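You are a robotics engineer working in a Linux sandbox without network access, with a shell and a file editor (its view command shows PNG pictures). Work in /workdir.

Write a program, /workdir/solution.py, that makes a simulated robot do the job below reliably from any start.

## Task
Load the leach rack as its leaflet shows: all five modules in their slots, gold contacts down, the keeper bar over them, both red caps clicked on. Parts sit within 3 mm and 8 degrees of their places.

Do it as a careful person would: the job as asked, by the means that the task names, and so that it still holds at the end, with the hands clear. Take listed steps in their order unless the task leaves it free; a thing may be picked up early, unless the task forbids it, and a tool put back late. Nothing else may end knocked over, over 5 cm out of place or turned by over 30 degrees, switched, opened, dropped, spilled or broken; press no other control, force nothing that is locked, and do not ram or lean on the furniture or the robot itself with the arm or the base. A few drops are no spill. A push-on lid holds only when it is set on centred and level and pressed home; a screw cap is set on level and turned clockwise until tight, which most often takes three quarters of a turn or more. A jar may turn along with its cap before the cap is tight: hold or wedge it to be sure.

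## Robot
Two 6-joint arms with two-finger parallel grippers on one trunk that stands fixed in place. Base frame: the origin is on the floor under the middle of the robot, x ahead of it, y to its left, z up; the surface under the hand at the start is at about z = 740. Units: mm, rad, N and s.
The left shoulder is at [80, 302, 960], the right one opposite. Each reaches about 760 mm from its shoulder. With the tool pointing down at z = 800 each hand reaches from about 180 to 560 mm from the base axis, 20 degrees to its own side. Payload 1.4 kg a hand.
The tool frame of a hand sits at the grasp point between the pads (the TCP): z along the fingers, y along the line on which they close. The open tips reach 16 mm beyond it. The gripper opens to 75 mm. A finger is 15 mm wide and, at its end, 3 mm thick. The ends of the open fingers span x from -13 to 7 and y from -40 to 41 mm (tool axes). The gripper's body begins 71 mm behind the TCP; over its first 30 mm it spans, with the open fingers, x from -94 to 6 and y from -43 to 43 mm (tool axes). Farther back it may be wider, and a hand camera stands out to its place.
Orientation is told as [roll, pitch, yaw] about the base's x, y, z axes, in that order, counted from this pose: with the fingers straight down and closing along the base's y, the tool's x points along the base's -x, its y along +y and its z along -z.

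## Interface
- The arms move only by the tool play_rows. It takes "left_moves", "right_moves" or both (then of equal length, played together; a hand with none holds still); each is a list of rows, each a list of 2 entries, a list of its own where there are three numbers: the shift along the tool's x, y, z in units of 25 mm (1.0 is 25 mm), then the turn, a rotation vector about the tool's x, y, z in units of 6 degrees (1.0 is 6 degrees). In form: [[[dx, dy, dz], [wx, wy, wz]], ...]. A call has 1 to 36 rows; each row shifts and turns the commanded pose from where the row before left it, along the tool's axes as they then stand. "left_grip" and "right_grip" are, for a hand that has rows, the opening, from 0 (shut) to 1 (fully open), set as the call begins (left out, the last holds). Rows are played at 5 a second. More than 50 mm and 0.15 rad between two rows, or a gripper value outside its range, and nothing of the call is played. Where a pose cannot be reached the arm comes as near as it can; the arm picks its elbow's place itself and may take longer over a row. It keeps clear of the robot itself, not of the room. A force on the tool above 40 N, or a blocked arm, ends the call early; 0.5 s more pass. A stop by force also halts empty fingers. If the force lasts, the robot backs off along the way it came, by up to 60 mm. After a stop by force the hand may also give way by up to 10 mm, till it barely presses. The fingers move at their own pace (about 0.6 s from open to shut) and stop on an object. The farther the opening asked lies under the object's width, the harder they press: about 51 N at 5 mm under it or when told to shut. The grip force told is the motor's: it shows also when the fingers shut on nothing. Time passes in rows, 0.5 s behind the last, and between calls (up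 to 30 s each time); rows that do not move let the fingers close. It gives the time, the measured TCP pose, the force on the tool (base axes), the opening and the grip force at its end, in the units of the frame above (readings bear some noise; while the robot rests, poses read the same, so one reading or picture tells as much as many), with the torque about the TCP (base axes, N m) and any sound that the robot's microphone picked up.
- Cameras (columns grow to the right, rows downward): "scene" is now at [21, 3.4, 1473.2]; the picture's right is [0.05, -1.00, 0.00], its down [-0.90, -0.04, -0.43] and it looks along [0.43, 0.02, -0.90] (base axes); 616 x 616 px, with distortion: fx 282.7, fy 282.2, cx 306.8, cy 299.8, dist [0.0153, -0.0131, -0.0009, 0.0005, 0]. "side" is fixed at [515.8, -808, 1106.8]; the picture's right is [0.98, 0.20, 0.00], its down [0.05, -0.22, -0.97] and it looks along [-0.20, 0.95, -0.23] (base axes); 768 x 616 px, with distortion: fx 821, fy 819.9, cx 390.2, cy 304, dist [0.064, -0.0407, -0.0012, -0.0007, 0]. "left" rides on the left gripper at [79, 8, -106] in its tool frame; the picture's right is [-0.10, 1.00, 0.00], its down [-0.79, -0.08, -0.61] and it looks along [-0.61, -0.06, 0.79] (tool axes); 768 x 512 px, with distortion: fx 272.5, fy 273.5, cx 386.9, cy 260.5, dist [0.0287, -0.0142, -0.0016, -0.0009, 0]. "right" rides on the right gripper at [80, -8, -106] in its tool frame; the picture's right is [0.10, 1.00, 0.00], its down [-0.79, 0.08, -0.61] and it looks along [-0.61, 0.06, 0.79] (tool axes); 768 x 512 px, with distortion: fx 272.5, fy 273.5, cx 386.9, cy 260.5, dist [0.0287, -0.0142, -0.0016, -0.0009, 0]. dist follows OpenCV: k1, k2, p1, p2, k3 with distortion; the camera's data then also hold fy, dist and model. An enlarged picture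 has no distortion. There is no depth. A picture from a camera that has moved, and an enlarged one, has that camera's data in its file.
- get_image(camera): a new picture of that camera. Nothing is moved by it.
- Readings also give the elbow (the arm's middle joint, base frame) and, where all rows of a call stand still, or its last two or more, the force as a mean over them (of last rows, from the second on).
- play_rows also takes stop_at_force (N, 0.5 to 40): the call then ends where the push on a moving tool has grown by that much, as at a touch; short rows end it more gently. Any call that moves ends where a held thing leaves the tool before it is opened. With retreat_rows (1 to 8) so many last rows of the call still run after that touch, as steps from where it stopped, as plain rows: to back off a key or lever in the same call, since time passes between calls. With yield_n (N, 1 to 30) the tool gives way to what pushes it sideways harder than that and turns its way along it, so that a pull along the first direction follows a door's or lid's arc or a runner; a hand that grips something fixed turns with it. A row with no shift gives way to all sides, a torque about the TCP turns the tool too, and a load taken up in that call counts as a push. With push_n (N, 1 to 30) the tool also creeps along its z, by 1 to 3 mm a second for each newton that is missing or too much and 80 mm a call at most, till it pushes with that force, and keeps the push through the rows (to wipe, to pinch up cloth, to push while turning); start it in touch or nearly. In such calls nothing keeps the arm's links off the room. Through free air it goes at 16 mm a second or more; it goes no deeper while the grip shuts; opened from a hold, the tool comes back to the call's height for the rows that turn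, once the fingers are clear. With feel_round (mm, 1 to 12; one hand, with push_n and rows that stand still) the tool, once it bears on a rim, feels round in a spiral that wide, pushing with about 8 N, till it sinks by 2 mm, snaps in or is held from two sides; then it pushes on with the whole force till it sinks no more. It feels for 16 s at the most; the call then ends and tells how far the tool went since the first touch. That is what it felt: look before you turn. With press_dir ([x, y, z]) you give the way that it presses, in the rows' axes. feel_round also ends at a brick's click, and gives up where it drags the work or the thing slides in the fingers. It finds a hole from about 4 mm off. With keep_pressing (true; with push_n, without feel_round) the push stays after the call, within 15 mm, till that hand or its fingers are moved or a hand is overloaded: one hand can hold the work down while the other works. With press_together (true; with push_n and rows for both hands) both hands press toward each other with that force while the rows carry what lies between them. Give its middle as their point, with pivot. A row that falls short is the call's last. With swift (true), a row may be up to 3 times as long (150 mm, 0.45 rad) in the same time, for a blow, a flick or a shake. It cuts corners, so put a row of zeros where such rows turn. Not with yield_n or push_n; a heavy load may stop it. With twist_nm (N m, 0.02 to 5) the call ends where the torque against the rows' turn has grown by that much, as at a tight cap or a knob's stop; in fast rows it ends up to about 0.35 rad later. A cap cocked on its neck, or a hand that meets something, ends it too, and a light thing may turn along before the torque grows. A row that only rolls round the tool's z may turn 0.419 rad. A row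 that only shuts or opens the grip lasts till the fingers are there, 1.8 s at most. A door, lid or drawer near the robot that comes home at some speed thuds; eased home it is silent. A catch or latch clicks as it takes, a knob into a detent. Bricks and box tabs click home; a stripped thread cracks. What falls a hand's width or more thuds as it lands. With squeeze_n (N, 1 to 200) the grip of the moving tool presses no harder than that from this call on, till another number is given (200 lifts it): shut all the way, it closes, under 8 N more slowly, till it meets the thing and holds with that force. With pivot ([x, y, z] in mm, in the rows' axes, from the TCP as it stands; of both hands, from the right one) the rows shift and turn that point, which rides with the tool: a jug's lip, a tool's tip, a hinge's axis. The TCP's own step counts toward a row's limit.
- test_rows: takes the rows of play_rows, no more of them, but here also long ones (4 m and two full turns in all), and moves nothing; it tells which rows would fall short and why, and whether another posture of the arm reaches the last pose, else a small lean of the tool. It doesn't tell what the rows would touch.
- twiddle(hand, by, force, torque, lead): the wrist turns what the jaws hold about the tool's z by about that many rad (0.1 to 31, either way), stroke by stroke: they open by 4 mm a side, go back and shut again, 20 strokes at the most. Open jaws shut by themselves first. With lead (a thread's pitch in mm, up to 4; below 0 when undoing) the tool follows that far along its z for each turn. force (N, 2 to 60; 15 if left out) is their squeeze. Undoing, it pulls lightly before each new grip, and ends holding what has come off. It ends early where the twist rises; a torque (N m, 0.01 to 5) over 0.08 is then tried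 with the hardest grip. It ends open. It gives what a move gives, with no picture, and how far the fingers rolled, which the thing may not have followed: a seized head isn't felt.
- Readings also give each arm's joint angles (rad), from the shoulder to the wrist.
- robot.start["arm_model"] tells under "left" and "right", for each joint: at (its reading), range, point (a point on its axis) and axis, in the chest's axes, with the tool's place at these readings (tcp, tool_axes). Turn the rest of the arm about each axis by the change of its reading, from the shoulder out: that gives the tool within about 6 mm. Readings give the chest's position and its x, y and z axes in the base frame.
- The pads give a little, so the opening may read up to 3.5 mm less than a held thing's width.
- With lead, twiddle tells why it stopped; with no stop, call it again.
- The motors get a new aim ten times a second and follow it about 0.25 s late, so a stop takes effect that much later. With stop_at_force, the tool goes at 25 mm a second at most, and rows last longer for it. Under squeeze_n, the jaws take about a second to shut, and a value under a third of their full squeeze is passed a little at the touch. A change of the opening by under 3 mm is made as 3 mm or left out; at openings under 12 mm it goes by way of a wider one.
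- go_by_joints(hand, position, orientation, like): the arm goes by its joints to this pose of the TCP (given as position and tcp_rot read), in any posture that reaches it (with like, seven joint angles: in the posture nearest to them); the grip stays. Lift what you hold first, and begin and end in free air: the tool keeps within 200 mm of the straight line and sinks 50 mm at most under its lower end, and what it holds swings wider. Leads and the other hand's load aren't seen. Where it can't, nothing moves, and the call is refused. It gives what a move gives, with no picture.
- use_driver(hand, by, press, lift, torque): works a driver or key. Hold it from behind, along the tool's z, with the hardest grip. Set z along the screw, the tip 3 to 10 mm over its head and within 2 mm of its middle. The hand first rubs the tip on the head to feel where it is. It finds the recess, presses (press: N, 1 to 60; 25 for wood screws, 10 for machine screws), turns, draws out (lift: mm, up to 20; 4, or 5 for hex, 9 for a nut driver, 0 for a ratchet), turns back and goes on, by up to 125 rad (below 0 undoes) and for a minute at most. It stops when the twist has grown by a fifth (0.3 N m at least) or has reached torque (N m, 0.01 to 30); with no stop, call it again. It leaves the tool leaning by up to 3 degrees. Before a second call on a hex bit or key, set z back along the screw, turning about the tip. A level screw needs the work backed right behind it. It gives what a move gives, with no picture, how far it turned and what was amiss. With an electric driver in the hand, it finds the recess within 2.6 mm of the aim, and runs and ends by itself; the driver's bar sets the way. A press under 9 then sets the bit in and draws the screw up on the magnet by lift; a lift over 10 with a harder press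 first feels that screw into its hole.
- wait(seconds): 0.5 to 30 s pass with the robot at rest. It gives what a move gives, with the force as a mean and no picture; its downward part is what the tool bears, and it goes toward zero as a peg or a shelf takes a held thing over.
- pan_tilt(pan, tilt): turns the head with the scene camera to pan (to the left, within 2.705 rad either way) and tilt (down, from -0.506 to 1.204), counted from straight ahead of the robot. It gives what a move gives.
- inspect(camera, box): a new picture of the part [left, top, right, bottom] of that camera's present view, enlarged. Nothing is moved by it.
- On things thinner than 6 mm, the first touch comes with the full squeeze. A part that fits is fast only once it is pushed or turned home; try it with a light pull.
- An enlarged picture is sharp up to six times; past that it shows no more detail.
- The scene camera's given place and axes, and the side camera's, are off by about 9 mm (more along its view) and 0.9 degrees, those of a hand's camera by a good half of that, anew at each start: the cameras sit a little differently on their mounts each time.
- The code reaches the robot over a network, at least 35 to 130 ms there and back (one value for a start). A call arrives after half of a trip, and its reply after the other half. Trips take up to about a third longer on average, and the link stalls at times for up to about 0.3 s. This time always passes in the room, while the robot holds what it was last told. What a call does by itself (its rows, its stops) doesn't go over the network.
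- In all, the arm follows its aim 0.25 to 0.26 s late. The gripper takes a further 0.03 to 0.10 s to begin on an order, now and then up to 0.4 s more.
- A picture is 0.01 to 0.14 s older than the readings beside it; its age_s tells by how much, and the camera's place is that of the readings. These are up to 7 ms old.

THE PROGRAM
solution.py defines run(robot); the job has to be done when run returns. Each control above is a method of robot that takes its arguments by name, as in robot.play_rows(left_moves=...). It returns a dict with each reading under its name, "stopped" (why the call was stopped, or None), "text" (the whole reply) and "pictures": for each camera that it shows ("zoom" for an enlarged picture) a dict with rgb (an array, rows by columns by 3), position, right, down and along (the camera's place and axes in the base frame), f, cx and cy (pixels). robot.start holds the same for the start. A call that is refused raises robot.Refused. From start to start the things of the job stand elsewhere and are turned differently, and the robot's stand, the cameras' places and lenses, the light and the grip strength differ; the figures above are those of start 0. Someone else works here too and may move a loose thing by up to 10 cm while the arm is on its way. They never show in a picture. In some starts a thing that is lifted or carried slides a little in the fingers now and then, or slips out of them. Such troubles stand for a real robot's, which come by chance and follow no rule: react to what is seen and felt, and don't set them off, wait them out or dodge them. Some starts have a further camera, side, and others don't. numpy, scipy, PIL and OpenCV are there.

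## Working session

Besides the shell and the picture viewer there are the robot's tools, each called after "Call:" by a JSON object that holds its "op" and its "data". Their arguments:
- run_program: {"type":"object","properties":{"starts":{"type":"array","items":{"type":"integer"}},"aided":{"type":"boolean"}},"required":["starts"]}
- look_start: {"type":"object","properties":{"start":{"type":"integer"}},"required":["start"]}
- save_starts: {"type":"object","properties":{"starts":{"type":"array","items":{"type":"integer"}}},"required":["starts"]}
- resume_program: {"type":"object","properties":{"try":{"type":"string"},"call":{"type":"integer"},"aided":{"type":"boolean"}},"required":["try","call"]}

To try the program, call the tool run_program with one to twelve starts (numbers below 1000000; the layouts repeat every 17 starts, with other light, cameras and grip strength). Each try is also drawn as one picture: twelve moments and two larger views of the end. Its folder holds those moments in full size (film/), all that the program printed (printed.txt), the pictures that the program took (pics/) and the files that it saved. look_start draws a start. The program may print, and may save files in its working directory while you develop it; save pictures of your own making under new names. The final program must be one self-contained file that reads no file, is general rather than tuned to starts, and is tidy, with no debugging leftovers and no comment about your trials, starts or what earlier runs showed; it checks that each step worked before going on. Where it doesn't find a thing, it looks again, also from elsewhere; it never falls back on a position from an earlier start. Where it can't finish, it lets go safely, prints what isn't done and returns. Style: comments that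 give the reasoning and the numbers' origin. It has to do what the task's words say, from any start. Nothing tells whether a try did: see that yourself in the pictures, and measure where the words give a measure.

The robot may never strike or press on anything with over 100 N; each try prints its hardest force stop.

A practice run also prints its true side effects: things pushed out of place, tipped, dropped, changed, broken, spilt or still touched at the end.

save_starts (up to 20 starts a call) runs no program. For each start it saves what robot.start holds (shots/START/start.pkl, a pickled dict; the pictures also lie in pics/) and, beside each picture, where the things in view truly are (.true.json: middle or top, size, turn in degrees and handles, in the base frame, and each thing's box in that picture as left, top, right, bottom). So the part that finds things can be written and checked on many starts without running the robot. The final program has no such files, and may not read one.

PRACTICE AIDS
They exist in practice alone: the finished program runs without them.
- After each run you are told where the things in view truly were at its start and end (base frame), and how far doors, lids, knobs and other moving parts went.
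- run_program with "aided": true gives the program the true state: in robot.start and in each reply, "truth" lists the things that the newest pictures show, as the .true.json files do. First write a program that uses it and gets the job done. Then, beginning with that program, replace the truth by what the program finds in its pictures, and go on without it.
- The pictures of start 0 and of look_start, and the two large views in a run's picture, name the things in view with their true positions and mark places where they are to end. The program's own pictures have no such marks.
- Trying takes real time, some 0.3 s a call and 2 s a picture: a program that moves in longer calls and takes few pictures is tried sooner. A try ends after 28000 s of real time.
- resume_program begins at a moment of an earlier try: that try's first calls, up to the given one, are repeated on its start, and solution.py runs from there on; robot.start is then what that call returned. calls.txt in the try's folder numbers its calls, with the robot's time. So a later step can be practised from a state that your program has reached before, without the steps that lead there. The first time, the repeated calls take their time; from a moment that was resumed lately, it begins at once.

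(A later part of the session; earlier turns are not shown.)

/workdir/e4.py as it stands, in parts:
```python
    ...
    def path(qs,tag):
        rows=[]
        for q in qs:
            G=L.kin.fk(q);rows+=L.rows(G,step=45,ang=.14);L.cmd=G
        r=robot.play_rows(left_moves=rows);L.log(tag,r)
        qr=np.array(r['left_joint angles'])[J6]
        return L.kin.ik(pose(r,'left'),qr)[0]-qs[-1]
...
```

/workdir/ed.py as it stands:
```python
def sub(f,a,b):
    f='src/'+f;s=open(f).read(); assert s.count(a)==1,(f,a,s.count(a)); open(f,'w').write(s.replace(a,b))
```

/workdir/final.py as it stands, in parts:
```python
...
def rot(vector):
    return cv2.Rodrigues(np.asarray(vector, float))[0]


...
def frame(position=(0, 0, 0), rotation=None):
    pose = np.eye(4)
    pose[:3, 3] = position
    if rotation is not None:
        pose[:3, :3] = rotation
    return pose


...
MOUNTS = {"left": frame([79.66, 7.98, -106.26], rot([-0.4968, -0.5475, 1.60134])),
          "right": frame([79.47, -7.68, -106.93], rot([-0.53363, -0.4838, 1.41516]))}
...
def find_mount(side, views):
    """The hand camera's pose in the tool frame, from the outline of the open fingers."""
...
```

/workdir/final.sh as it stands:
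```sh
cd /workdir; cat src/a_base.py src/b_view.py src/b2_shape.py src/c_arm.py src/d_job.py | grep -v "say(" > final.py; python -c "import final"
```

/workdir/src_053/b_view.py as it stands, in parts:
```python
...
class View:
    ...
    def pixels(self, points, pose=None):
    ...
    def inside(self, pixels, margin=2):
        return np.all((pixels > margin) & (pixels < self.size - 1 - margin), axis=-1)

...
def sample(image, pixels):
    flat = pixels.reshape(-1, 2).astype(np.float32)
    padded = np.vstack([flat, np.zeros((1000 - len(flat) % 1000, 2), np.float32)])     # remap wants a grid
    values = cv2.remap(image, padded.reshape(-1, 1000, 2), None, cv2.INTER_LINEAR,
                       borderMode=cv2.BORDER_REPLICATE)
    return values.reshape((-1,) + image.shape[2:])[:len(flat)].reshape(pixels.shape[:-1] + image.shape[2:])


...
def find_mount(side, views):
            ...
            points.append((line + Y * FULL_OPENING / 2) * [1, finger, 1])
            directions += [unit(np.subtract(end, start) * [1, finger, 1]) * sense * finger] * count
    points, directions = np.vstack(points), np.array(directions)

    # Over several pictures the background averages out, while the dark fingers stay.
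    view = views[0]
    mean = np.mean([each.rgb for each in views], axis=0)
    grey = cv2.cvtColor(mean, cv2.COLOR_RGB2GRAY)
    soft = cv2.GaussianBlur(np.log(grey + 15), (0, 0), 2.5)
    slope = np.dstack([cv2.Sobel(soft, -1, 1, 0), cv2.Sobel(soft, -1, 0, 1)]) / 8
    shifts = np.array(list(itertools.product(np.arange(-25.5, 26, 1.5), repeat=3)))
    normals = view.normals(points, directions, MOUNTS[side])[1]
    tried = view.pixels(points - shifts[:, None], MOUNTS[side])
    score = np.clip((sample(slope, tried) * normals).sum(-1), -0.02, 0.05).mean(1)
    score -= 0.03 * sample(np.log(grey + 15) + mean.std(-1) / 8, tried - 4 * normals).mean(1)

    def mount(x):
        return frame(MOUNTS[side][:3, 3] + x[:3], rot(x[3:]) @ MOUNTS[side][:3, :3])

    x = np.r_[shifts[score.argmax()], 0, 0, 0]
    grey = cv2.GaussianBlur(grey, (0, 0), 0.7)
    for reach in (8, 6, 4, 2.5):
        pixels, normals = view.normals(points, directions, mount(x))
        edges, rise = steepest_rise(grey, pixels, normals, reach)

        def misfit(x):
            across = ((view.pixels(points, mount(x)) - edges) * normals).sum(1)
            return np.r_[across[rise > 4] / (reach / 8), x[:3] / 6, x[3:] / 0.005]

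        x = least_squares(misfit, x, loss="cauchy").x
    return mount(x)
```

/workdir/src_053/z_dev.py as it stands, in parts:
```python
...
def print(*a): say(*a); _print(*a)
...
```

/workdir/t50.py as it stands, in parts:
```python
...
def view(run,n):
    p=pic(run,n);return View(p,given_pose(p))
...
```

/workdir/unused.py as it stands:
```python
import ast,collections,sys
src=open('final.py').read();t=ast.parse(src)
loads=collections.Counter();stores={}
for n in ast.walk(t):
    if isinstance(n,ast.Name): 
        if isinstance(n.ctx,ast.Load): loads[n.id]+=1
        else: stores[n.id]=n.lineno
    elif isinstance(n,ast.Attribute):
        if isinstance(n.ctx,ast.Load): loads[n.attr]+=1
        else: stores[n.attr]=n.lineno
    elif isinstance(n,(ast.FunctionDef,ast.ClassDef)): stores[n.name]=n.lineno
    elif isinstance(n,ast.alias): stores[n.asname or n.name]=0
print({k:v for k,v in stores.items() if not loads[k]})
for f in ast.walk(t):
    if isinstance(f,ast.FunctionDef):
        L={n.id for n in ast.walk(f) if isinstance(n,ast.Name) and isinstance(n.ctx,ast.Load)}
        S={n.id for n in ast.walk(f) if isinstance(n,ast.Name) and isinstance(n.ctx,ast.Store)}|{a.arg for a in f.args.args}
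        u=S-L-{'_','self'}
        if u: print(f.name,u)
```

Call:
{"op": "run_program", "data": {"starts": [3002,4001,4002,4003,4004,4005,4006,4007,4008,4009,4010,4011]}}

```text
start 3002: the program ran to its end; ended at 366 s after 215 calls; force stops 0; side effects: none; picture: runs/053_start3002/film.png
truly, at the start (base frame, mm): scrap module middle [440.0, 105.0, 764.0], turned 0.0 degrees; laptop scrap module middle [480.0, -160.0, 763.0], turned 0.0 degrees; scrap module middle [440.0, 150.0, 764.0], turned 0.0 degrees; laptop scrap module middle [480.0, -205.0, 763.0], turned 0.0 degrees; scrap module middle [440.0, 195.0, 764.0], turned 0.0 degrees; keeper bar middle [492.0, -263.0, 762.0], turned 99.0 degrees; post cap middle [354.0, -85.0, 756.0], turned -126.0 degrees; post cap middle [362.0, -148.0, 756.0], turned -117.0 degrees; rack kit board middle [440.0, -30.0, 749.0], turned -90.0 degrees; leach rack middle [470.0, -30.0, 776.0], turned -90.0 degrees; blue scrub top middle [470.0, 435.0, 758.0], its own corners (two of the hem, then the upper outer ends) [[387.0, 631.0, 742.0], [254.0, 280.0, 741.0], [563.0, 214.0, 741.0], [531.0, 713.0, 747.0]], the middle of its top edge [585.0, 435.0, 752.0], 38% lying open; leach rack leaflet middle [698.0, 7.0, 873.0], turned -92.0 degrees
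truly, at the end (base frame, mm): scrap module middle [514.0, -31.0, 771.0], turned -90.0 degrees; laptop scrap module middle [492.0, -31.0, 771.0], turned 90.0 degrees; scrap module middle [470.0, -30.0, 771.0], turned -90.0 degrees; laptop scrap module middle [448.0, -30.0, 771.0], turned 90.0 degrees; scrap module middle [426.0, -31.0, 771.0], turned -90.0 degrees; keeper bar middle [470.0, -30.0, 801.0], turned 90.0 degrees; post cap middle [538.0, -30.0, 804.0], turned -64.0 degrees; post cap middle [402.0, -30.0, 804.0], turned -162.0 degrees; folded scrub top middle [459.0, -474.0, 769.0], turned -89.0 degrees; blue scrub top middle [470.0, 435.0, 758.0], its own corners (two of the hem, then the upper outer ends) [[387.0, 631.0, 742.0], [254.0, 280.0, 741.0], [562.0, 214.0, 740.0], [531.0, 713.0, 747.0]], the middle of its top edge [585.0, 435.0, 752.0], 38% lying open; folded scrub top middle [476.0, -469.0, 749.0], turned -91.0 degrees
The rack is loaded: five modules, the keeper bar and both caps.

start 4001: the program did not end by itself; ended at 75 s after 29 calls; force stops 0; side effects: none; picture: runs/053_start4001/film.png
truly, at the start (base frame, mm): scrap module middle [390.0, 55.0, 764.0], turned 0.0 degrees; laptop scrap module middle [430.0, -210.0, 763.0], turned 0.0 degrees; scrap module middle [390.0, 100.0, 764.0], turned 0.0 degrees; laptop scrap module middle [430.0, -255.0, 763.0], turned 0.0 degrees; scrap module middle [390.0, 145.0, 764.0], turned 0.0 degrees; keeper bar middle [420.0, -312.0, 762.0], turned -90.0 degrees; post cap middle [307.0, -83.0, 756.0], turned -99.0 degrees; post cap middle [492.0, 23.0, 757.0], turned 171.0 degrees; rack kit board middle [390.0, -80.0, 749.0], turned -90.0 degrees; leach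 rack middle [420.0, -80.0, 776.0], turned -90.0 degrees; blue scrub top middle [420.0, 385.0, 758.0], its own corners (two of the hem, then the upper outer ends) [[337.0, 581.0, 742.0], [204.0, 230.0, 741.0], [513.0, 164.0, 741.0], [481.0, 663.0, 747.0]], the middle of its top edge [535.0, 385.0, 752.0], 38% lying open
truly, at the end (base frame, mm): scrap module middle [390.0, 55.0, 764.0], turned 0.0 degrees; laptop scrap module middle [430.0, -210.0, 763.0], turned 0.0 degrees; scrap module middle [390.0, 100.0, 764.0], turned 0.0 degrees; laptop scrap module middle [430.0, -255.0, 763.0], turned 0.0 degrees; scrap module middle [390.0, 145.0, 764.0], turned 0.0 degrees; keeper bar middle [420.0, -312.0, 762.0], turned -90.0 degrees; post cap middle [307.0, -83.0, 756.0], turned -99.0 degrees; post cap middle [492.0, 23.0, 757.0], turned 171.0 degrees; leach rack middle [420.0, -80.0, 776.0], turned -90.0 degrees; rack kit board middle [390.0, -80.0, 749.0], turned -90.0 degrees; blue scrub top middle [420.0, 385.0, 758.0], its own corners (two of the hem, then the upper outer ends) [[337.0, 581.0, 742.0], [204.0, 230.0, 741.0], [513.0, 164.0, 741.0], [481.0, 663.0, 747.0]], the middle of its top edge [535.0, 385.0, 752.0], 38% lying open; leach rack leaflet middle [691.0, -43.0, 873.0], turned -91.0 degrees

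start 4002: the program ran to its end; ended at 353 s after 225 calls; force stops 0; side effects: none; picture: runs/053_start4002/film.png
truly, at the start (base frame, mm): scrap module middle [390.0, 55.0, 764.0], turned 0.0 degrees; laptop scrap module middle [430.0, -210.0, 763.0], turned 0.0 degrees; scrap module middle [390.0, 100.0, 764.0], turned 0.0 degrees; laptop scrap module middle [430.0, -255.0, 763.0], turned 0.0 degrees; scrap module middle [390.0, 145.0, 764.0], turned 0.0 degrees; keeper bar middle [420.0, -312.0, 762.0], turned -90.0 degrees; post cap middle [512.0, 20.0, 757.0], turned 178.0 degrees; post cap middle [305.0, 2.0, 757.0], turned 110.0 degrees; rack kit board middle [390.0, -80.0, 749.0], turned -90.0 degrees; leach rack middle [420.0, -80.0, 776.0], turned -90.0 degrees; blue scrub top middle [420.0, 385.0, 758.0], its own corners (two of the hem, then the upper outer ends) [[337.0, 581.0, 742.0], [204.0, 230.0, 741.0], [513.0, 164.0, 741.0], [481.0, 663.0, 747.0]], the middle of its top edge [535.0, 386.0, 752.0], 38% lying open; leach rack leaflet middle [641.0, -69.0, 873.0], turned -89.0 degrees; green scrub top middle [667.0, 405.0, 757.0], its own corners (two of the hem, then the upper outer ends) [[889.0, 212.0, 742.0], [825.0, 589.0, 742.0], [561.0, 678.0, 747.0], [575.0, 201.0, 744.0]], the middle of its top edge [552.0, 415.0, 742.0], 37% lying open
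truly, at the end (base frame, mm): scrap module middle [464.0, -81.0, 771.0], turned 90.0 degrees; laptop scrap module middle [442.0, -81.0, 771.0], turned 90.0 degrees; scrap module middle [420.0, -81.0, 771.0], turned -90.0 degrees; laptop scrap module middle [398.0, -81.0, 771.0], turned 90.0 degrees; scrap module middle [376.0, -80.0, 771.0], turned -90.0 degrees; keeper bar middle [420.0, -81.0, 801.0], turned -90.0 degrees; post cap middle [352.0, -80.0, 804.0], turned 174.0 degrees; post cap middle [488.0, -80.0, 804.0], turned 77.0 degrees; blue scrub top middle [420.0, 385.0, 758.0], its own corners (two of the hem, then the upper outer ends) [[337.0, 581.0, 742.0], [204.0, 230.0, 741.0], [511.0, 163.0, 740.0], [481.0, 663.0, 747.0]], the middle of its top edge [535.0, 386.0, 752.0], 38% lying open; folded scrub top middle [409.0, -524.0, 769.0], turned -89.0 degrees; folded scrub top middle [426.0, -519.0, 749.0], turned -91.0 degrees; green scrub top middle [667.0, 405.0, 757.0], its own corners (two of the hem, then the upper outer ends) [[889.0, 212.0, 742.0], [825.0, 589.0, 742.0], [561.0, 678.0, 747.0], [575.0, 201.0, 744.0]], the middle of its top edge [552.0, 415.0, 742.0], 37% lying open; rack kit board middle [390.0, -80.0, 749.0], turned -90.0 degrees; leach rack middle [420.0, -80.0, 776.0], turned -90.0 degrees
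The rack is loaded: five modules, the keeper bar and both caps.

start 4003: the program ran to its end; ended at 367 s after 220 calls; force stops 0; side effects: none; picture: runs/053_start4003/film.png
truly, at the start (base frame, mm): scrap module middle [440.0, 205.0, 764.0], turned 0.0 degrees; laptop scrap module middle [480.0, -60.0, 763.0], turned 0.0 degrees; scrap module middle [440.0, 250.0, 764.0], turned 0.0 degrees; laptop scrap module middle [480.0, -105.0, 763.0], turned 0.0 degrees; scrap module middle [440.0, 295.0, 764.0], turned 0.0 degrees; keeper bar middle [303.0, 108.0, 762.0], turned -139.0 degrees; post cap middle [539.0, 208.0, 757.0], turned 136.0 degrees; post cap middle [565.0, -58.0, 756.0], turned 44.0 degrees; folded scrub top middle [459.0, -374.0, 769.0], turned -89.0 degrees; folded scrub top middle [476.0, -369.0, 749.0], turned -91.0 degrees; rack kit board middle [440.0, 70.0, 749.0], turned -90.0 degrees; leach rack middle [470.0, 70.0, 776.0], turned -90.0 degrees; blue scrub top middle [470.0, 535.0, 758.0], its own corners (two of the hem, then the upper outer ends) [[387.0, 731.0, 742.0], [254.0, 380.0, 741.0], [563.0, 314.0, 741.0], [531.0, 813.0, 747.0]], the middle of its top edge [585.0, 535.0, 752.0], 38% lying open
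truly, at the end (base frame, mm): scrap module middle [514.0, 69.0, 772.0], turned -90.0 degrees; laptop scrap module middle [492.0, 70.0, 772.0], turned -90.0 degrees; scrap module middle [470.0, 70.0, 772.0], turned -90.0 degrees; laptop scrap module middle [448.0, 70.0, 772.0], turned 90.0 degrees; scrap module middle [426.0, 70.0, 772.0], turned -90.0 degrees; keeper bar middle [471.0, 70.0, 802.0], turned 90.0 degrees; post cap middle [538.0, 70.0, 804.0], turned 117.0 degrees; post cap middle [402.0, 70.0, 804.0], turned 138.0 degrees; folded scrub top middle [459.0, -374.0, 769.0], turned -89.0 degrees; blue scrub top middle [470.0, 535.0, 758.0], its own corners (two of the hem, then the upper outer ends) [[387.0, 731.0, 742.0], [254.0, 380.0, 741.0], [562.0, 313.0, 740.0], [531.0, 813.0, 747.0]], the middle of its top edge [585.0, 535.0, 752.0], 38% lying open; folded scrub top middle [476.0, -369.0, 749.0], turned -91.0 degrees; rack kit board middle [440.0, 70.0, 750.0], turned -90.0 degrees
The rack is loaded: five modules, the keeper bar and both caps.

start 4004: the program ran to its end; ended at 427 s after 268 calls; force stops 0; side effects: none; picture: runs/053_start4004/film.png
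truly, at the start (base frame, mm): scrap module middle [440.0, 155.0, 764.0], turned 0.0 degrees; laptop scrap module middle [480.0, -110.0, 763.0], turned 0.0 degrees; scrap module middle [440.0, 200.0, 764.0], turned 0.0 degrees; laptop scrap module middle [480.0, -155.0, 763.0], turned 0.0 degrees; scrap module middle [440.0, 245.0, 764.0], turned 0.0 degrees; keeper bar middle [470.0, -212.0, 762.0], turned -90.0 degrees; post cap middle [346.0, 58.0, 757.0], turned 59.0 degrees; post cap middle [359.0, 8.0, 756.0], turned -62.0 degrees; folded scrub top middle [459.0, -424.0, 769.0], turned -89.0 degrees; folded scrub top middle [476.0, -419.0, 749.0], turned -91.0 degrees; rack kit board middle [440.0, 20.0, 749.0], turned -90.0 degrees; leach rack middle [470.0, 20.0, 776.0], turned -90.0 degrees; blue scrub top middle [470.0, 485.0, 758.0], its own corners (two of the hem, then the upper outer ends) [[387.0, 681.0, 742.0], [254.0, 330.0, 741.0], [563.0, 264.0, 741.0], [531.0, 763.0, 747.0]], the middle of its top edge [585.0, 485.0, 752.0], 38% lying open
truly, at the end (base frame, mm): scrap module middle [514.0, 20.0, 771.0], turned -90.0 degrees; laptop scrap module middle [492.0, 19.0, 771.0], turned 90.0 degrees; scrap module middle [470.0, 19.0, 771.0], turned -90.0 degrees; laptop scrap module middle [448.0, 20.0, 771.0], turned 90.0 degrees; scrap module middle [426.0, 20.0, 771.0], turned -90.0 degrees; keeper bar middle [470.0, 19.0, 801.0], turned -90.0 degrees; post cap middle [402.0, 20.0, 804.0], turned 116.0 degrees; post cap middle [538.0, 20.0, 804.0], turned -103.0 degrees; folded scrub top middle [459.0, -424.0, 769.0], turned -89.0 degrees; blue scrub top middle [470.0, 485.0, 758.0], its own corners (two of the hem, then the upper outer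 ends) [[387.0, 681.0, 742.0], [254.0, 330.0, 741.0], [562.0, 263.0, 740.0], [531.0, 763.0, 747.0]], the middle of its top edge [585.0, 485.0, 752.0], 38% lying open; folded scrub top middle [476.0, -419.0, 749.0], turned -91.0 degrees
The rack is loaded: five modules, the keeper bar and both caps.

start 4005: the program ran to its end; ended at 352 s after 206 calls; force stops 0; side effects: none; picture: runs/053_start4005/film.png
truly, at the start (base frame, mm): scrap module middle [440.0, 105.0, 764.0], turned 0.0 degrees; laptop scrap module middle [480.0, -160.0, 763.0], turned 0.0 degrees; scrap module middle [440.0, 150.0, 764.0], turned 0.0 degrees; laptop scrap module middle [480.0, -205.0, 763.0], turned 0.0 degrees; scrap module middle [440.0, 195.0, 764.0], turned 0.0 degrees; keeper bar middle [492.0, -263.0, 762.0], turned 99.0 degrees; post cap middle [354.0, -85.0, 756.0], turned -126.0 degrees; post cap middle [362.0, -148.0, 756.0], turned -117.0 degrees; folded scrub top middle [459.0, -474.0, 769.0], turned -89.0 degrees; folded scrub top middle [476.0, -469.0, 749.0], turned -91.0 degrees; rack kit board middle [440.0, -30.0, 749.0], turned -90.0 degrees; leach rack middle [470.0, -30.0, 776.0], turned -90.0 degrees; blue scrub top middle [470.0, 435.0, 758.0], its own corners (two of the hem, then the upper outer ends) [[387.0, 631.0, 742.0], [254.0, 280.0, 741.0], [563.0, 214.0, 741.0], [531.0, 713.0, 747.0]], the middle of its top edge [585.0, 435.0, 752.0], 38% lying open
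truly, at the end (base frame, mm): scrap module middle [514.0, -31.0, 771.0], turned -90.0 degrees; laptop scrap module middle [492.0, -31.0, 771.0], turned 90.0 degrees; scrap module middle [470.0, -30.0, 771.0], turned -90.0 degrees; laptop scrap module middle [448.0, -30.0, 771.0], turned 90.0 degrees; scrap module middle [426.0, -31.0, 771.0], turned -90.0 degrees; keeper bar middle [471.0, -30.0, 801.0], turned 90.0 degrees; post cap middle [538.0, -30.0, 804.0], turned -66.0 degrees; post cap middle [402.0, -30.0, 804.0], turned -172.0 degrees; folded scrub top middle [459.0, -474.0, 769.0], turned -89.0 degrees; blue scrub top middle [470.0, 435.0, 758.0], its own corners (two of the hem, then the upper outer ends) [[387.0, 631.0, 742.0], [254.0, 280.0, 741.0], [562.0, 213.0, 740.0], [531.0, 713.0, 747.0]], the middle of its top edge [585.0, 435.0, 752.0], 38% lying open; folded scrub top middle [476.0, -469.0, 749.0], turned -91.0 degrees
Trying again: the keeper bar is not where it was.
The rack is loaded: five modules, the keeper bar and both caps.

start 4006: the program ran to its end; ended at 390 s after 232 calls; force stops 0; side effects: none; picture: runs/053_start4006/film.png
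truly, at the start (base frame, mm): scrap module middle [490.0, 105.0, 764.0], turned 0.0 degrees; laptop scrap module middle [530.0, -160.0, 763.0], turned 0.0 degrees; scrap module middle [490.0, 150.0, 764.0], turned 0.0 degrees; laptop scrap module middle [530.0, -205.0, 763.0], turned 0.0 degrees; scrap module middle [490.0, 195.0, 764.0], turned 0.0 degrees; keeper bar middle [356.0, -128.0, 762.0], turned 15.0 degrees; post cap middle [457.0, -200.0, 756.0], turned 125.0 degrees; post cap middle [340.0, -261.0, 748.0], turned -123.0 degrees; folded scrub top middle [509.0, -474.0, 769.0], turned -89.0 degrees; folded scrub top middle [526.0, -469.0, 749.0], turned -91.0 degrees; rack kit board middle [490.0, -30.0, 749.0], turned -90.0 degrees; leach rack middle [520.0, -30.0, 776.0], turned -90.0 degrees; blue scrub top middle [520.0, 435.0, 758.0], its own corners (two of the hem, then the upper outer ends) [[437.0, 631.0, 742.0], [304.0, 280.0, 741.0], [613.0, 214.0, 741.0], [581.0, 713.0, 747.0]], the middle of its top edge [635.0, 435.0, 752.0], 38% lying open
truly, at the end (base frame, mm): scrap module middle [532.0, -32.0, 771.0], turned 90.0 degrees; laptop scrap module middle [466.0, -33.0, 771.0], turned 90.0 degrees; scrap module middle [488.0, -32.0, 771.0], turned -91.0 degrees; laptop scrap module middle [510.0, -33.0, 771.0], turned 89.0 degrees; scrap module middle [444.0, -32.0, 771.0], turned -90.0 degrees; keeper bar middle [489.0, -33.0, 801.0], turned -90.0 degrees; post cap middle [556.0, -33.0, 804.0], turned 41.0 degrees; post cap middle [420.0, -32.0, 804.0], turned -101.0 degrees; folded scrub top middle [509.0, -474.0, 769.0], turned -89.0 degrees; blue scrub top middle [520.0, 435.0, 758.0], its own corners (two of the hem, then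 the upper outer ends) [[437.0, 631.0, 742.0], [304.0, 280.0, 741.0], [612.0, 213.0, 740.0], [581.0, 713.0, 747.0]], the middle of its top edge [635.0, 435.0, 752.0], 38% lying open; folded scrub top middle [526.0, -469.0, 749.0], turned -91.0 degrees
The rack is loaded: five modules, the keeper bar and both caps.

start 4007: the program ran to its end; ended at 362 s after 211 calls; force stops 0; side effects: none; picture: runs/053_start4007/film.png
truly, at the start (base frame, mm): scrap module middle [440.0, 205.0, 764.0], turned 0.0 degrees; laptop scrap module middle [480.0, -60.0, 763.0], turned 0.0 degrees; scrap module middle [440.0, 250.0, 764.0], turned 0.0 degrees; laptop scrap module middle [480.0, -105.0, 763.0], turned 0.0 degrees; scrap module middle [440.0, 295.0, 764.0], turned 0.0 degrees; keeper bar middle [306.0, -59.0, 762.0], turned 175.0 degrees; post cap middle [558.0, -102.0, 756.0], turned 65.0 degrees; post cap middle [525.0, -153.0, 756.0], turned 80.0 degrees; folded scrub top middle [459.0, -374.0, 769.0], turned -89.0 degrees; folded scrub top middle [476.0, -369.0, 749.0], turned -91.0 degrees; rack kit board middle [440.0, 70.0, 749.0], turned -90.0 degrees; leach rack middle [470.0, 70.0, 776.0], turned -90.0 degrees; blue scrub top middle [470.0, 535.0, 758.0], its own corners (two of the hem, then the upper outer ends) [[387.0, 731.0, 742.0], [254.0, 380.0, 741.0], [562.0, 314.0, 741.0], [531.0, 813.0, 747.0]], the middle of its top edge [585.0, 536.0, 752.0], 38% lying open
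truly, at the end (base frame, mm): scrap module middle [514.0, 70.0, 771.0], turned -90.0 degrees; laptop scrap module middle [492.0, 70.0, 771.0], turned -90.0 degrees; scrap module middle [470.0, 70.0, 771.0], turned -90.0 degrees; laptop scrap module middle [448.0, 69.0, 771.0], turned 90.0 degrees; scrap module middle [426.0, 70.0, 771.0], turned -90.0 degrees; keeper bar middle [470.0, 70.0, 801.0], turned -90.0 degrees; post cap middle [538.0, 70.0, 804.0], turned 71.0 degrees; post cap middle [402.0, 70.0, 804.0], turned 87.0 degrees; folded scrub top middle [459.0, -374.0, 769.0], turned -89.0 degrees; folded scrub top middle [476.0, -369.0, 749.0], turned -91.0 degrees; blue scrub top middle [470.0, 535.0, 758.0], its own corners (two of the hem, then the upper outer ends) [[387.0, 731.0, 742.0], [254.0, 380.0, 741.0], [562.0, 314.0, 740.0], [531.0, 813.0, 747.0]], the middle of its top edge [585.0, 536.0, 752.0], 38% lying open
The rack is loaded: five modules, the keeper bar and both caps.

start 4008: the program ran to its end; ended at 366 s after 209 calls; force stops 0; side effects: none; picture: runs/053_start4008/film.png
truly, at the start (base frame, mm): scrap module middle [390.0, 105.0, 764.0], turned 0.0 degrees; laptop scrap module middle [430.0, -160.0, 763.0], turned 0.0 degrees; scrap module middle [390.0, 150.0, 764.0], turned 0.0 degrees; laptop scrap module middle [430.0, -205.0, 763.0], turned 0.0 degrees; scrap module middle [390.0, 195.0, 764.0], turned 0.0 degrees; keeper bar middle [420.0, -262.0, 762.0], turned -90.0 degrees; post cap middle [286.0, -151.0, 756.0], turned -66.0 degrees; post cap middle [237.0, -111.0, 748.0], turned 97.0 degrees; rack kit board middle [390.0, -30.0, 749.0], turned -90.0 degrees; leach rack middle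 [420.0, -30.0, 776.0], turned -90.0 degrees; blue scrub top middle [420.0, 435.0, 758.0], its own corners (two of the hem, then the upper outer ends) [[337.0, 631.0, 742.0], [204.0, 280.0, 741.0], [513.0, 214.0, 741.0], [481.0, 713.0, 747.0]], the middle of its top edge [535.0, 435.0, 752.0], 38% lying open; leach rack leaflet middle [661.0, -13.0, 873.0], turned -89.0 degrees
truly, at the end (base frame, mm): scrap module middle [464.0, -31.0, 772.0], turned 90.0 degrees; laptop scrap module middle [442.0, -31.0, 772.0], turned 90.0 degrees; scrap module middle [420.0, -30.0, 772.0], turned -90.0 degrees; laptop scrap module middle [398.0, -31.0, 772.0], turned 90.0 degrees; scrap module middle [376.0, -31.0, 772.0], turned -90.0 degrees; keeper bar middle [421.0, -31.0, 802.0], turned -90.0 degrees; post cap middle [488.0, -30.0, 804.0], turned -136.0 degrees; post cap middle [352.0, -30.0, 804.0], turned -19.0 degrees; folded scrub top middle [409.0, -474.0, 769.0], turned -89.0 degrees; folded scrub top middle [426.0, -469.0, 749.0], turned -91.0 degrees; blue scrub top middle [420.0, 435.0, 758.0], its own corners (two of the hem, then the upper outer ends) [[337.0, 631.0, 742.0], [204.0, 280.0, 741.0], [512.0, 213.0, 740.0], [481.0, 713.0, 747.0]], the middle of its top edge [535.0, 435.0, 752.0], 38% lying open
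The rack is loaded: five modules, the keeper bar and both caps.

start 4009: the program ran to its end; ended at 379 s after 233 calls; force stops 0; side effects: none; picture: runs/053_start4009/film.png
truly, at the start (base frame, mm): scrap module middle [440.0, 5.0, 764.0], turned 0.0 degrees; laptop scrap module middle [480.0, -260.0, 763.0], turned 0.0 degrees; scrap module middle [440.0, 50.0, 764.0], turned 0.0 degrees; laptop scrap module middle [480.0, -305.0, 763.0], turned 0.0 degrees; scrap module middle [440.0, 95.0, 764.0], turned 0.0 degrees; keeper bar middle [470.0, -362.0, 762.0], turned -90.0 degrees; post cap middle [329.0, 43.0, 757.0], turned -137.0 degrees; post cap middle [551.0, -309.0, 756.0], turned -28.0 degrees; rack kit board middle [440.0, -130.0, 749.0], turned -90.0 degrees; leach rack middle [470.0, -130.0, 776.0], turned -90.0 degrees; blue scrub top middle [470.0, 335.0, 758.0], its own corners (two of the hem, then the upper outer ends) [[387.0, 531.0, 742.0], [254.0, 180.0, 741.0], [563.0, 114.0, 741.0], [531.0, 613.0, 747.0]], the middle of its top edge [585.0, 336.0, 752.0], 38% lying open; leach rack leaflet middle [696.0, -132.0, 873.0], turned -91.0 degrees
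truly, at the end (base frame, mm): scrap module middle [514.0, -131.0, 772.0], turned 90.0 degrees; laptop scrap module middle [448.0, -130.0, 772.0], turned 90.0 degrees; scrap module middle [470.0, -130.0, 772.0], turned 90.0 degrees; laptop scrap module middle [492.0, -131.0, 772.0], turned 90.0 degrees; scrap module middle [426.0, -130.0, 772.0], turned 90.0 degrees; keeper bar middle [470.0, -131.0, 802.0], turned -90.0 degrees; post cap middle [538.0, -130.0, 804.0], turned 159.0 degrees; post cap middle [402.0, -130.0, 804.0], turned 9.0 degrees; blue scrub top middle [470.0, 335.0, 758.0], its own corners (two of the hem, then the upper outer ends) [[387.0, 531.0, 742.0], [254.0, 180.0, 741.0], [562.0, 114.0, 740.0], [531.0, 613.0, 747.0]], the middle of its top edge [585.0, 336.0, 752.0], 38% lying open; folded scrub top middle [459.0, -574.0, 769.0], turned -89.0 degrees; folded scrub top middle [476.0, -569.0, 749.0], turned -91.0 degrees; rack kit board middle [440.0, -130.0, 750.0], turned -90.0 degrees; leach rack middle [470.0, -130.0, 777.0], turned -90.0 degrees
The rack is loaded: five modules, the keeper bar and both caps.

start 4010: the program ran to its end; ended at 395 s after 239 calls; force stops 0; side effects: none; picture: runs/053_start4010/film.png
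truly, at the start (base frame, mm): scrap module middle [440.0, 205.0, 764.0], turned 0.0 degrees; laptop scrap module middle [480.0, -60.0, 763.0], turned 0.0 degrees; scrap module middle [440.0, 250.0, 764.0], turned 0.0 degrees; laptop scrap module middle [480.0, -105.0, 763.0], turned 0.0 degrees; scrap module middle [440.0, 295.0, 764.0], turned 0.0 degrees; keeper bar middle [470.0, -162.0, 762.0], turned -90.0 degrees; post cap middle [412.0, -41.0, 756.0], turned -77.0 degrees; post cap middle [350.0, 1.0, 756.0], turned -84.0 degrees; folded scrub top middle [459.0, -374.0, 769.0], turned -89.0 degrees; folded scrub top middle [476.0, -369.0, 749.0], turned -91.0 degrees; rack kit board middle [440.0, 70.0, 749.0], turned -90.0 degrees; leach rack middle [470.0, 70.0, 776.0], turned -90.0 degrees; blue scrub top middle [470.0, 535.0, 758.0], its own corners (two of the hem, then the upper outer ends) [[387.0, 731.0, 742.0], [254.0, 380.0, 741.0], [563.0, 314.0, 741.0], [531.0, 813.0, 747.0]], the middle of its top edge [585.0, 535.0, 752.0], 38% lying open
truly, at the end (base frame, mm): scrap module middle [515.0, 70.0, 771.0], turned -90.0 degrees; laptop scrap module middle [493.0, 70.0, 771.0], turned -90.0 degrees; scrap module middle [470.0, 70.0, 771.0], turned -90.0 degrees; laptop scrap module middle [449.0, 70.0, 771.0], turned 90.0 degrees; scrap module middle [426.0, 69.0, 771.0], turned -90.0 degrees; keeper bar middle [471.0, 70.0, 801.0], turned -90.0 degrees; post cap middle [402.0, 70.0, 804.0], turned -42.0 degrees; post cap middle [538.0, 70.0, 804.0], turned 4.0 degrees; folded scrub top middle [459.0, -374.0, 769.0], turned -89.0 degrees; blue scrub top middle [470.0, 535.0, 758.0], its own corners (two of the hem, then the upper outer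 ends) [[387.0, 731.0, 742.0], [254.0, 380.0, 741.0], [562.0, 313.0, 740.0], [531.0, 813.0, 747.0]], the middle of its top edge [585.0, 535.0, 752.0], 38% lying open; folded scrub top middle [476.0, -369.0, 749.0], turned -91.0 degrees; rack kit board middle [440.0, 70.0, 749.0], turned -90.0 degrees
Trying again: the cap is not where it was.
The rack is loaded: five modules, the keeper bar and both caps.

start 4011: the program ran to its end; ended at 347 s after 212 calls; force stops 0; side effects: none; picture: runs/053_start4011/film.png
truly, at the start (base frame, mm): scrap module middle [390.0, 155.0, 764.0], turned 0.0 degrees; laptop scrap module middle [430.0, -110.0, 763.0], turned 0.0 degrees; scrap module middle [390.0, 200.0, 764.0], turned 0.0 degrees; laptop scrap module middle [430.0, -155.0, 763.0], turned 0.0 degrees; scrap module middle [390.0, 245.0, 764.0], turned 0.0 degrees; keeper bar middle [420.0, -212.0, 762.0], turned -90.0 degrees; post cap middle [292.0, 11.0, 756.0], turned -36.0 degrees; post cap middle [408.0, -79.0, 756.0], turned 70.0 degrees; rack kit board middle [390.0, 20.0, 749.0], turned -90.0 degrees; leach rack middle [420.0, 20.0, 776.0], turned -90.0 degrees; blue scrub top middle [420.0, 485.0, 758.0], its own corners (two of the hem, then the upper outer ends) [[337.0, 681.0, 742.0], [204.0, 330.0, 741.0], [513.0, 264.0, 741.0], [481.0, 763.0, 747.0]], the middle of its top edge [535.0, 485.0, 752.0], 38% lying open; leach rack leaflet middle [661.0, 15.0, 873.0], turned -90.0 degrees
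truly, at the end (base frame, mm): scrap module middle [464.0, 19.0, 771.0], turned -90.0 degrees; laptop scrap module middle [398.0, 20.0, 771.0], turned 90.0 degrees; scrap module middle [420.0, 19.0, 771.0], turned -90.0 degrees; laptop scrap module middle [442.0, 20.0, 771.0], turned 90.0 degrees; scrap module middle [376.0, 20.0, 771.0], turned -90.0 degrees; keeper bar middle [421.0, 20.0, 801.0], turned -90.0 degrees; post cap middle [488.0, 20.0, 804.0], turned 42.0 degrees; post cap middle [352.0, 20.0, 804.0], turned 74.0 degrees; folded scrub top middle [409.0, -424.0, 769.0], turned -89.0 degrees; blue scrub top middle [420.0, 485.0, 758.0], its own corners (two of the hem, then the upper outer ends) [[337.0, 681.0, 742.0], [204.0, 330.0, 741.0], [512.0, 263.0, 740.0], [481.0, 763.0, 747.0]], the middle of its top edge [535.0, 485.0, 752.0], 38% lying open; folded scrub top middle [426.0, -419.0, 749.0], turned -91.0 degrees; green scrub top middle [667.0, 504.0, 757.0], its own corners (two of the hem, then the upper outer ends) [[889.0, 312.0, 742.0], [825.0, 688.0, 742.0], [562.0, 777.0, 747.0], [575.0, 300.0, 744.0]], the middle of its top edge [552.0, 514.0, 742.0], 37% lying open
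The rack is loaded: five modules, the keeper bar and both caps.
```

```bash
cd /workdir; ls -la runs/053_start4001; cat runs/053_start4001/printed.txt; tr '\n' ';' < runs/053_start4001/calls.txt; echo; ls runs/053_start4001/pics | grep png | tr '\n' ' '; echo; free -m; cat /sys/fs/cgroup/memory.max /sys/fs/cgroup/memory.events 2>/dev/null; dmesg 2>/dev/null | tail -3
cat > t54.py <<'EOF'
import sys,resource,importlib,time,t50,glob,os
M=importlib.import_module(sys.argv[1])
r='053_start4001';side=sys.argv[2]
ns=[int(os.path.basename(f).split('_')[0]) for f in sorted(glob.glob('runs/%s/pics/*_%s.png'%(r,side)))[1:]]
vs=[t50.view(r,n) for n in ns];b=resource.getrusage(0).ru_maxrss;t=time.time()
m=M.find_mount(side,vs);print(sys.argv[1],ns,(m[:3,3]-M.MOUNTS[side][:3,3]).round(1),'MB before/after',b//1024,resource.getrusage(0).ru_maxrss//1024,'s',round(time.time()-t,2))
EOF
python t54.py final_053 left; python t54.py final_049 left
```

```text
total 1200
drwxr-xr-x   4 agent agent    4096 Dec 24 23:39 .
drwxr-xr-x 269 agent agent   12288 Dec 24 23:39 ..
-rw-r--r--   1 agent agent     560 Jan  1  1970 calls.txt
drwxr-xr-x   2 agent agent    4096 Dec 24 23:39 film
-rw-r--r--   1 agent agent 1105984 Jan  1  1970 film.png
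drwxr-xr-x   2 agent agent    4096 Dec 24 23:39 pics
-rw-r--r--   1 agent agent       0 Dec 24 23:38 printed.txt
-rw-r--r--   1 agent agent   87316 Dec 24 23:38 solution.py
1 3.1 s play_rows;2 6.7 s play_rows;3 8.0 s pan_tilt;4 8.2 s get_image;5 8.3 s inspect;6 8.5 s inspect;7 15.9 s play_rows;8 16.0 s get_image;9 20.9 s play_rows;10 21.0 s get_image;11 25.5 s play_rows;12 25.7 s get_image;13 29.9 s play_rows;14 30.1 s get_image;15 35.9 s play_rows;16 36.0 s get_image;17 43.7 s play_rows;18 48.6 s play_rows;19 48.7 s get_image;20 53.6 s play_rows;21 53.7 s get_image;22 58.2 s play_rows;23 58.4 s get_image;24 62.9 s play_rows;25 63.1 s get_image;26 68.9 s play_rows;27 69.1 s get_image;28 74.3 s play_rows;29 74.5 s get_image;
000_left.png 000_right.png 000_scene.png 000_side.png 005_scene.png 006_zoom.png 007_zoom.png 010_left.png 013_left.png 015_left.png 018_left.png 021_left.png 025_right.png 028_right.png 030_right.png 033_right.png 036_right.png 039_right.png 
               total        used        free      shared  buff/cache   available
Mem:            3984         406        2954          13         896        3578
Swap:              0           0           0
final_053 [10, 13, 15, 18, 21] [ 4.5 -5.2 -7.5] MB before/after 128 704 s 1.38
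final_049 [10, 13, 15, 18, 21] [ 4.5 -5.2 -7.5] MB before/after 120 337 s 0.3
```

```bash
cd /workdir && python t54.py final_053 right; python - <<'EOF'
from ed import sub
sub('b_view.py','''    soft = cv2.GaussianBlur(np.log(grey + 15), (0, 0), 2.5)
    slope = np.dstack([cv2.Sobel(soft, -1, 1, 0), cv2.Sobel(soft, -1, 0, 1)]) / 8
    shifts = np.array(list(itertools.product(np.arange(-25.5, 26, 1.5), repeat=3)))
    normals = view.normals(points, directions, MOUNTS[side])[1]
    tried = view.pixels(points - shifts[:, None], MOUNTS[side])
    score = np.clip((sample(slope, tried) * normals).sum(-1), -0.02, 0.05).mean(1)
    score -= 0.03 * sample(np.log(grey + 15) + mean.std(-1) / 8, tried - 4 * normals).mean(1)

    def mount(x):
        return frame(MOUNTS[side][:3, 3] + x[:3], rot(x[3:]) @ MOUNTS[side][:3, :3])

    x = np.r_[shifts[score.argmax()], 0, 0, 0]
''','''    soft = cv2.GaussianBlur(np.log(grey + 15), (0, 0), 2.5)
    slope = np.dstack([cv2.Sobel(soft, -1, 1, 0), cv2.Sobel(soft, -1, 0, 1)]) / 8
    unlike = np.log(grey + 15) + mean.std(-1) / 8
    outward = view.normals(points, directions, MOUNTS[side])[1]

    def score(shifts):
        """High where the outline lies on edges and has dark grey, the fingers' colour, just inside."""
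        tried = view.pixels(points - shifts[:, None], MOUNTS[side])
        on_edges = np.clip((sample(slope, tried) * outward).sum(-1), -0.02, 0.05)
        return (on_edges - 0.03 * sample(unlike, tried - 4 * outward)).mean(1)

    def mount(x):
        return frame(MOUNTS[side][:3, 3] + x[:3], rot(x[3:]) @ MOUNTS[side][:3, :3])

    # Five times the mount's usual error each way, scored in slices to spare memory.
    shifts = np.array(list(itertools.product(np.arange(-25.5, 26, 1.5), repeat=3)))
    scores = np.concatenate([score(part) for part in np.array_split(shifts, 100)])
    x = np.r_[shifts[scores.argmax()], 0, 0, 0]
''')
EOF
sh final.sh && python t54.py final right && python t54.py final left && python t54.py final_049 right
```

```text
final_053 [25, 28, 30, 33, 36, 39] [ 3.3  1.9 -9.5] MB before/after 132 708 s 1.19
final [25, 28, 30, 33, 36, 39] [ 3.3  1.9 -9.5] MB before/after 132 162 s 0.46
final [10, 13, 15, 18, 21] [ 4.5 -5.2 -7.5] MB before/after 128 153 s 0.43
final_049 [25, 28, 30, 33, 36, 39] [ 3.3  1.9 -9.5] MB before/after 124 341 s 0.31
```

```bash
cd /workdir && cat final.py > solution.py && cat >> solution.py <<'EOF'


_run = run


def run(robot):
    import resource
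    print("MB at first", resource.getrusage(0).ru_maxrss // 1024, "limits", resource.getrlimit(resource.RLIMIT_AS),
          resource.getrlimit(resource.RLIMIT_CPU), resource.getrlimit(resource.RLIMIT_DATA))
    _run(robot)
    use = resource.getrusage(0)
    print("MB peak", use.ru_maxrss // 1024, "cpu s", round(use.ru_utime + use.ru_stime))
EOF
```

```text
(no output)
```

Call:
{"op": "run_program", "data": {"starts": [4001,4013]}}

```text
start 4001: the program ran to its end; ended at 351 s after 197 calls; force stops 0; side effects: none; picture: runs/054_start4001/film.png
truly, at the start (base frame, mm): scrap module middle [390.0, 55.0, 764.0], turned 0.0 degrees; laptop scrap module middle [430.0, -210.0, 763.0], turned 0.0 degrees; scrap module middle [390.0, 100.0, 764.0], turned 0.0 degrees; laptop scrap module middle [430.0, -255.0, 763.0], turned 0.0 degrees; scrap module middle [390.0, 145.0, 764.0], turned 0.0 degrees; keeper bar middle [420.0, -312.0, 762.0], turned -90.0 degrees; post cap middle [307.0, -83.0, 756.0], turned -99.0 degrees; post cap middle [492.0, 23.0, 757.0], turned 171.0 degrees; rack kit board middle [390.0, -80.0, 749.0], turned -90.0 degrees; leach rack middle [420.0, -80.0, 776.0], turned -90.0 degrees; blue scrub top middle [420.0, 385.0, 758.0], its own corners (two of the hem, then the upper outer ends) [[337.0, 581.0, 742.0], [204.0, 230.0, 741.0], [513.0, 164.0, 741.0], [481.0, 663.0, 747.0]], the middle of its top edge [535.0, 385.0, 752.0], 38% lying open
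truly, at the end (base frame, mm): scrap module middle [464.0, -81.0, 772.0], turned 90.0 degrees; laptop scrap module middle [442.0, -81.0, 772.0], turned 90.0 degrees; scrap module middle [420.0, -80.0, 772.0], turned 90.0 degrees; laptop scrap module middle [398.0, -80.0, 772.0], turned 90.0 degrees; scrap module middle [376.0, -80.0, 772.0], turned -90.0 degrees; keeper bar middle [420.0, -80.0, 802.0], turned -90.0 degrees; post cap middle [488.0, -80.0, 804.0], turned -104.0 degrees; post cap middle [352.0, -80.0, 804.0], turned 167.0 degrees; folded scrub top middle [409.0, -524.0, 769.0], turned -89.0 degrees; folded scrub top middle [426.0, -519.0, 749.0], turned -91.0 degrees; blue scrub top middle [420.0, 385.0, 758.0], its own corners (two of the hem, then the upper outer ends) [[337.0, 581.0, 742.0], [204.0, 230.0, 741.0], [513.0, 164.0, 740.0], [481.0, 663.0, 747.0]], the middle of its top edge [535.0, 385.0, 752.0], 38% lying open; rack kit board middle [390.0, -80.0, 750.0], turned -90.0 degrees; leach rack middle [420.0, -80.0, 777.0], turned -90.0 degrees
MB at first 104 limits (-1, -1) (-1, -1) (-1, -1)
The rack is loaded: five modules, the keeper bar and both caps.
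MB peak 206 cpu s 38

start 4013: the program ran to its end; ended at 531 s after 269 calls; force stops 0; side effects: none; picture: runs/054_start4013/film.png
truly, at the start (base frame, mm): scrap module middle [490.0, 55.0, 764.0], turned 0.0 degrees; laptop scrap module middle [530.0, -210.0, 763.0], turned 0.0 degrees; scrap module middle [490.0, 100.0, 764.0], turned 0.0 degrees; laptop scrap module middle [530.0, -255.0, 763.0], turned 0.0 degrees; scrap module middle [490.0, 145.0, 764.0], turned 0.0 degrees; keeper bar middle [343.0, -215.0, 760.0], turned 23.0 degrees; post cap middle [643.0, -287.0, 748.0], turned -87.0 degrees; post cap middle [445.0, -289.0, 756.0], turned -164.0 degrees; folded scrub top middle [509.0, -524.0, 769.0], turned -89.0 degrees; folded scrub top middle [526.0, -519.0, 749.0], turned -91.0 degrees; rack kit board middle [490.0, -80.0, 749.0], turned -90.0 degrees; leach rack middle [520.0, -80.0, 776.0], turned -90.0 degrees; blue scrub top middle [520.0, 385.0, 758.0], its own corners (two of the hem, then the upper outer ends) [[437.0, 581.0, 742.0], [304.0, 230.0, 741.0], [613.0, 164.0, 741.0], [581.0, 663.0, 747.0]], the middle of its top edge [635.0, 385.0, 752.0], 38% lying open
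truly, at the end (base frame, mm): scrap module middle [564.0, -80.0, 771.0], turned 90.0 degrees; laptop scrap module middle [498.0, -81.0, 771.0], turned 90.0 degrees; scrap module middle [520.0, -80.0, 771.0], turned 90.0 degrees; laptop scrap module middle [542.0, -80.0, 771.0], turned 90.0 degrees; scrap module middle [476.0, -81.0, 771.0], turned -90.0 degrees; keeper bar middle [521.0, -80.0, 801.0], turned -90.0 degrees; post cap middle [452.0, -80.0, 804.0], turned -24.0 degrees; post cap middle [588.0, -80.0, 804.0], turned -92.0 degrees; folded scrub top middle [509.0, -524.0, 769.0], turned -89.0 degrees; folded scrub top middle [526.0, -519.0, 749.0], turned -91.0 degrees; blue scrub top middle [520.0, 385.0, 758.0], its own corners (two of the hem, then the upper outer ends) [[437.0, 581.0, 742.0], [304.0, 230.0, 741.0], [612.0, 164.0, 740.0], [581.0, 663.0, 747.0]], the middle of its top edge [635.0, 385.0, 752.0], 38% lying open
MB at first 104 limits (-1, -1) (-1, -1) (-1, -1)
The rack is loaded: five modules, the keeper bar and both caps.
MB peak 207 cpu s 105
```

```bash
cd /workdir && awk 'length>120' final.py; python unused.py; cp final.py solution.py; cp final.py final_055.py; rm -rf src_055; cp -r src src_055; md5sum solution.py; python -c "print([(s,s%17) for s in range(5001,5013)])"
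```

```text
{'run': 1665, '__init__': 972, '_': 1203}
40ffe218fcd19f6f93378c074571a47d  solution.py
[(5001, 3), (5002, 4), (5003, 5), (5004, 6), (5005, 7), (5006, 8), (5007, 9), (5008, 10), (5009, 11), (5010, 12), (5011, 13), (5012, 14)]
```

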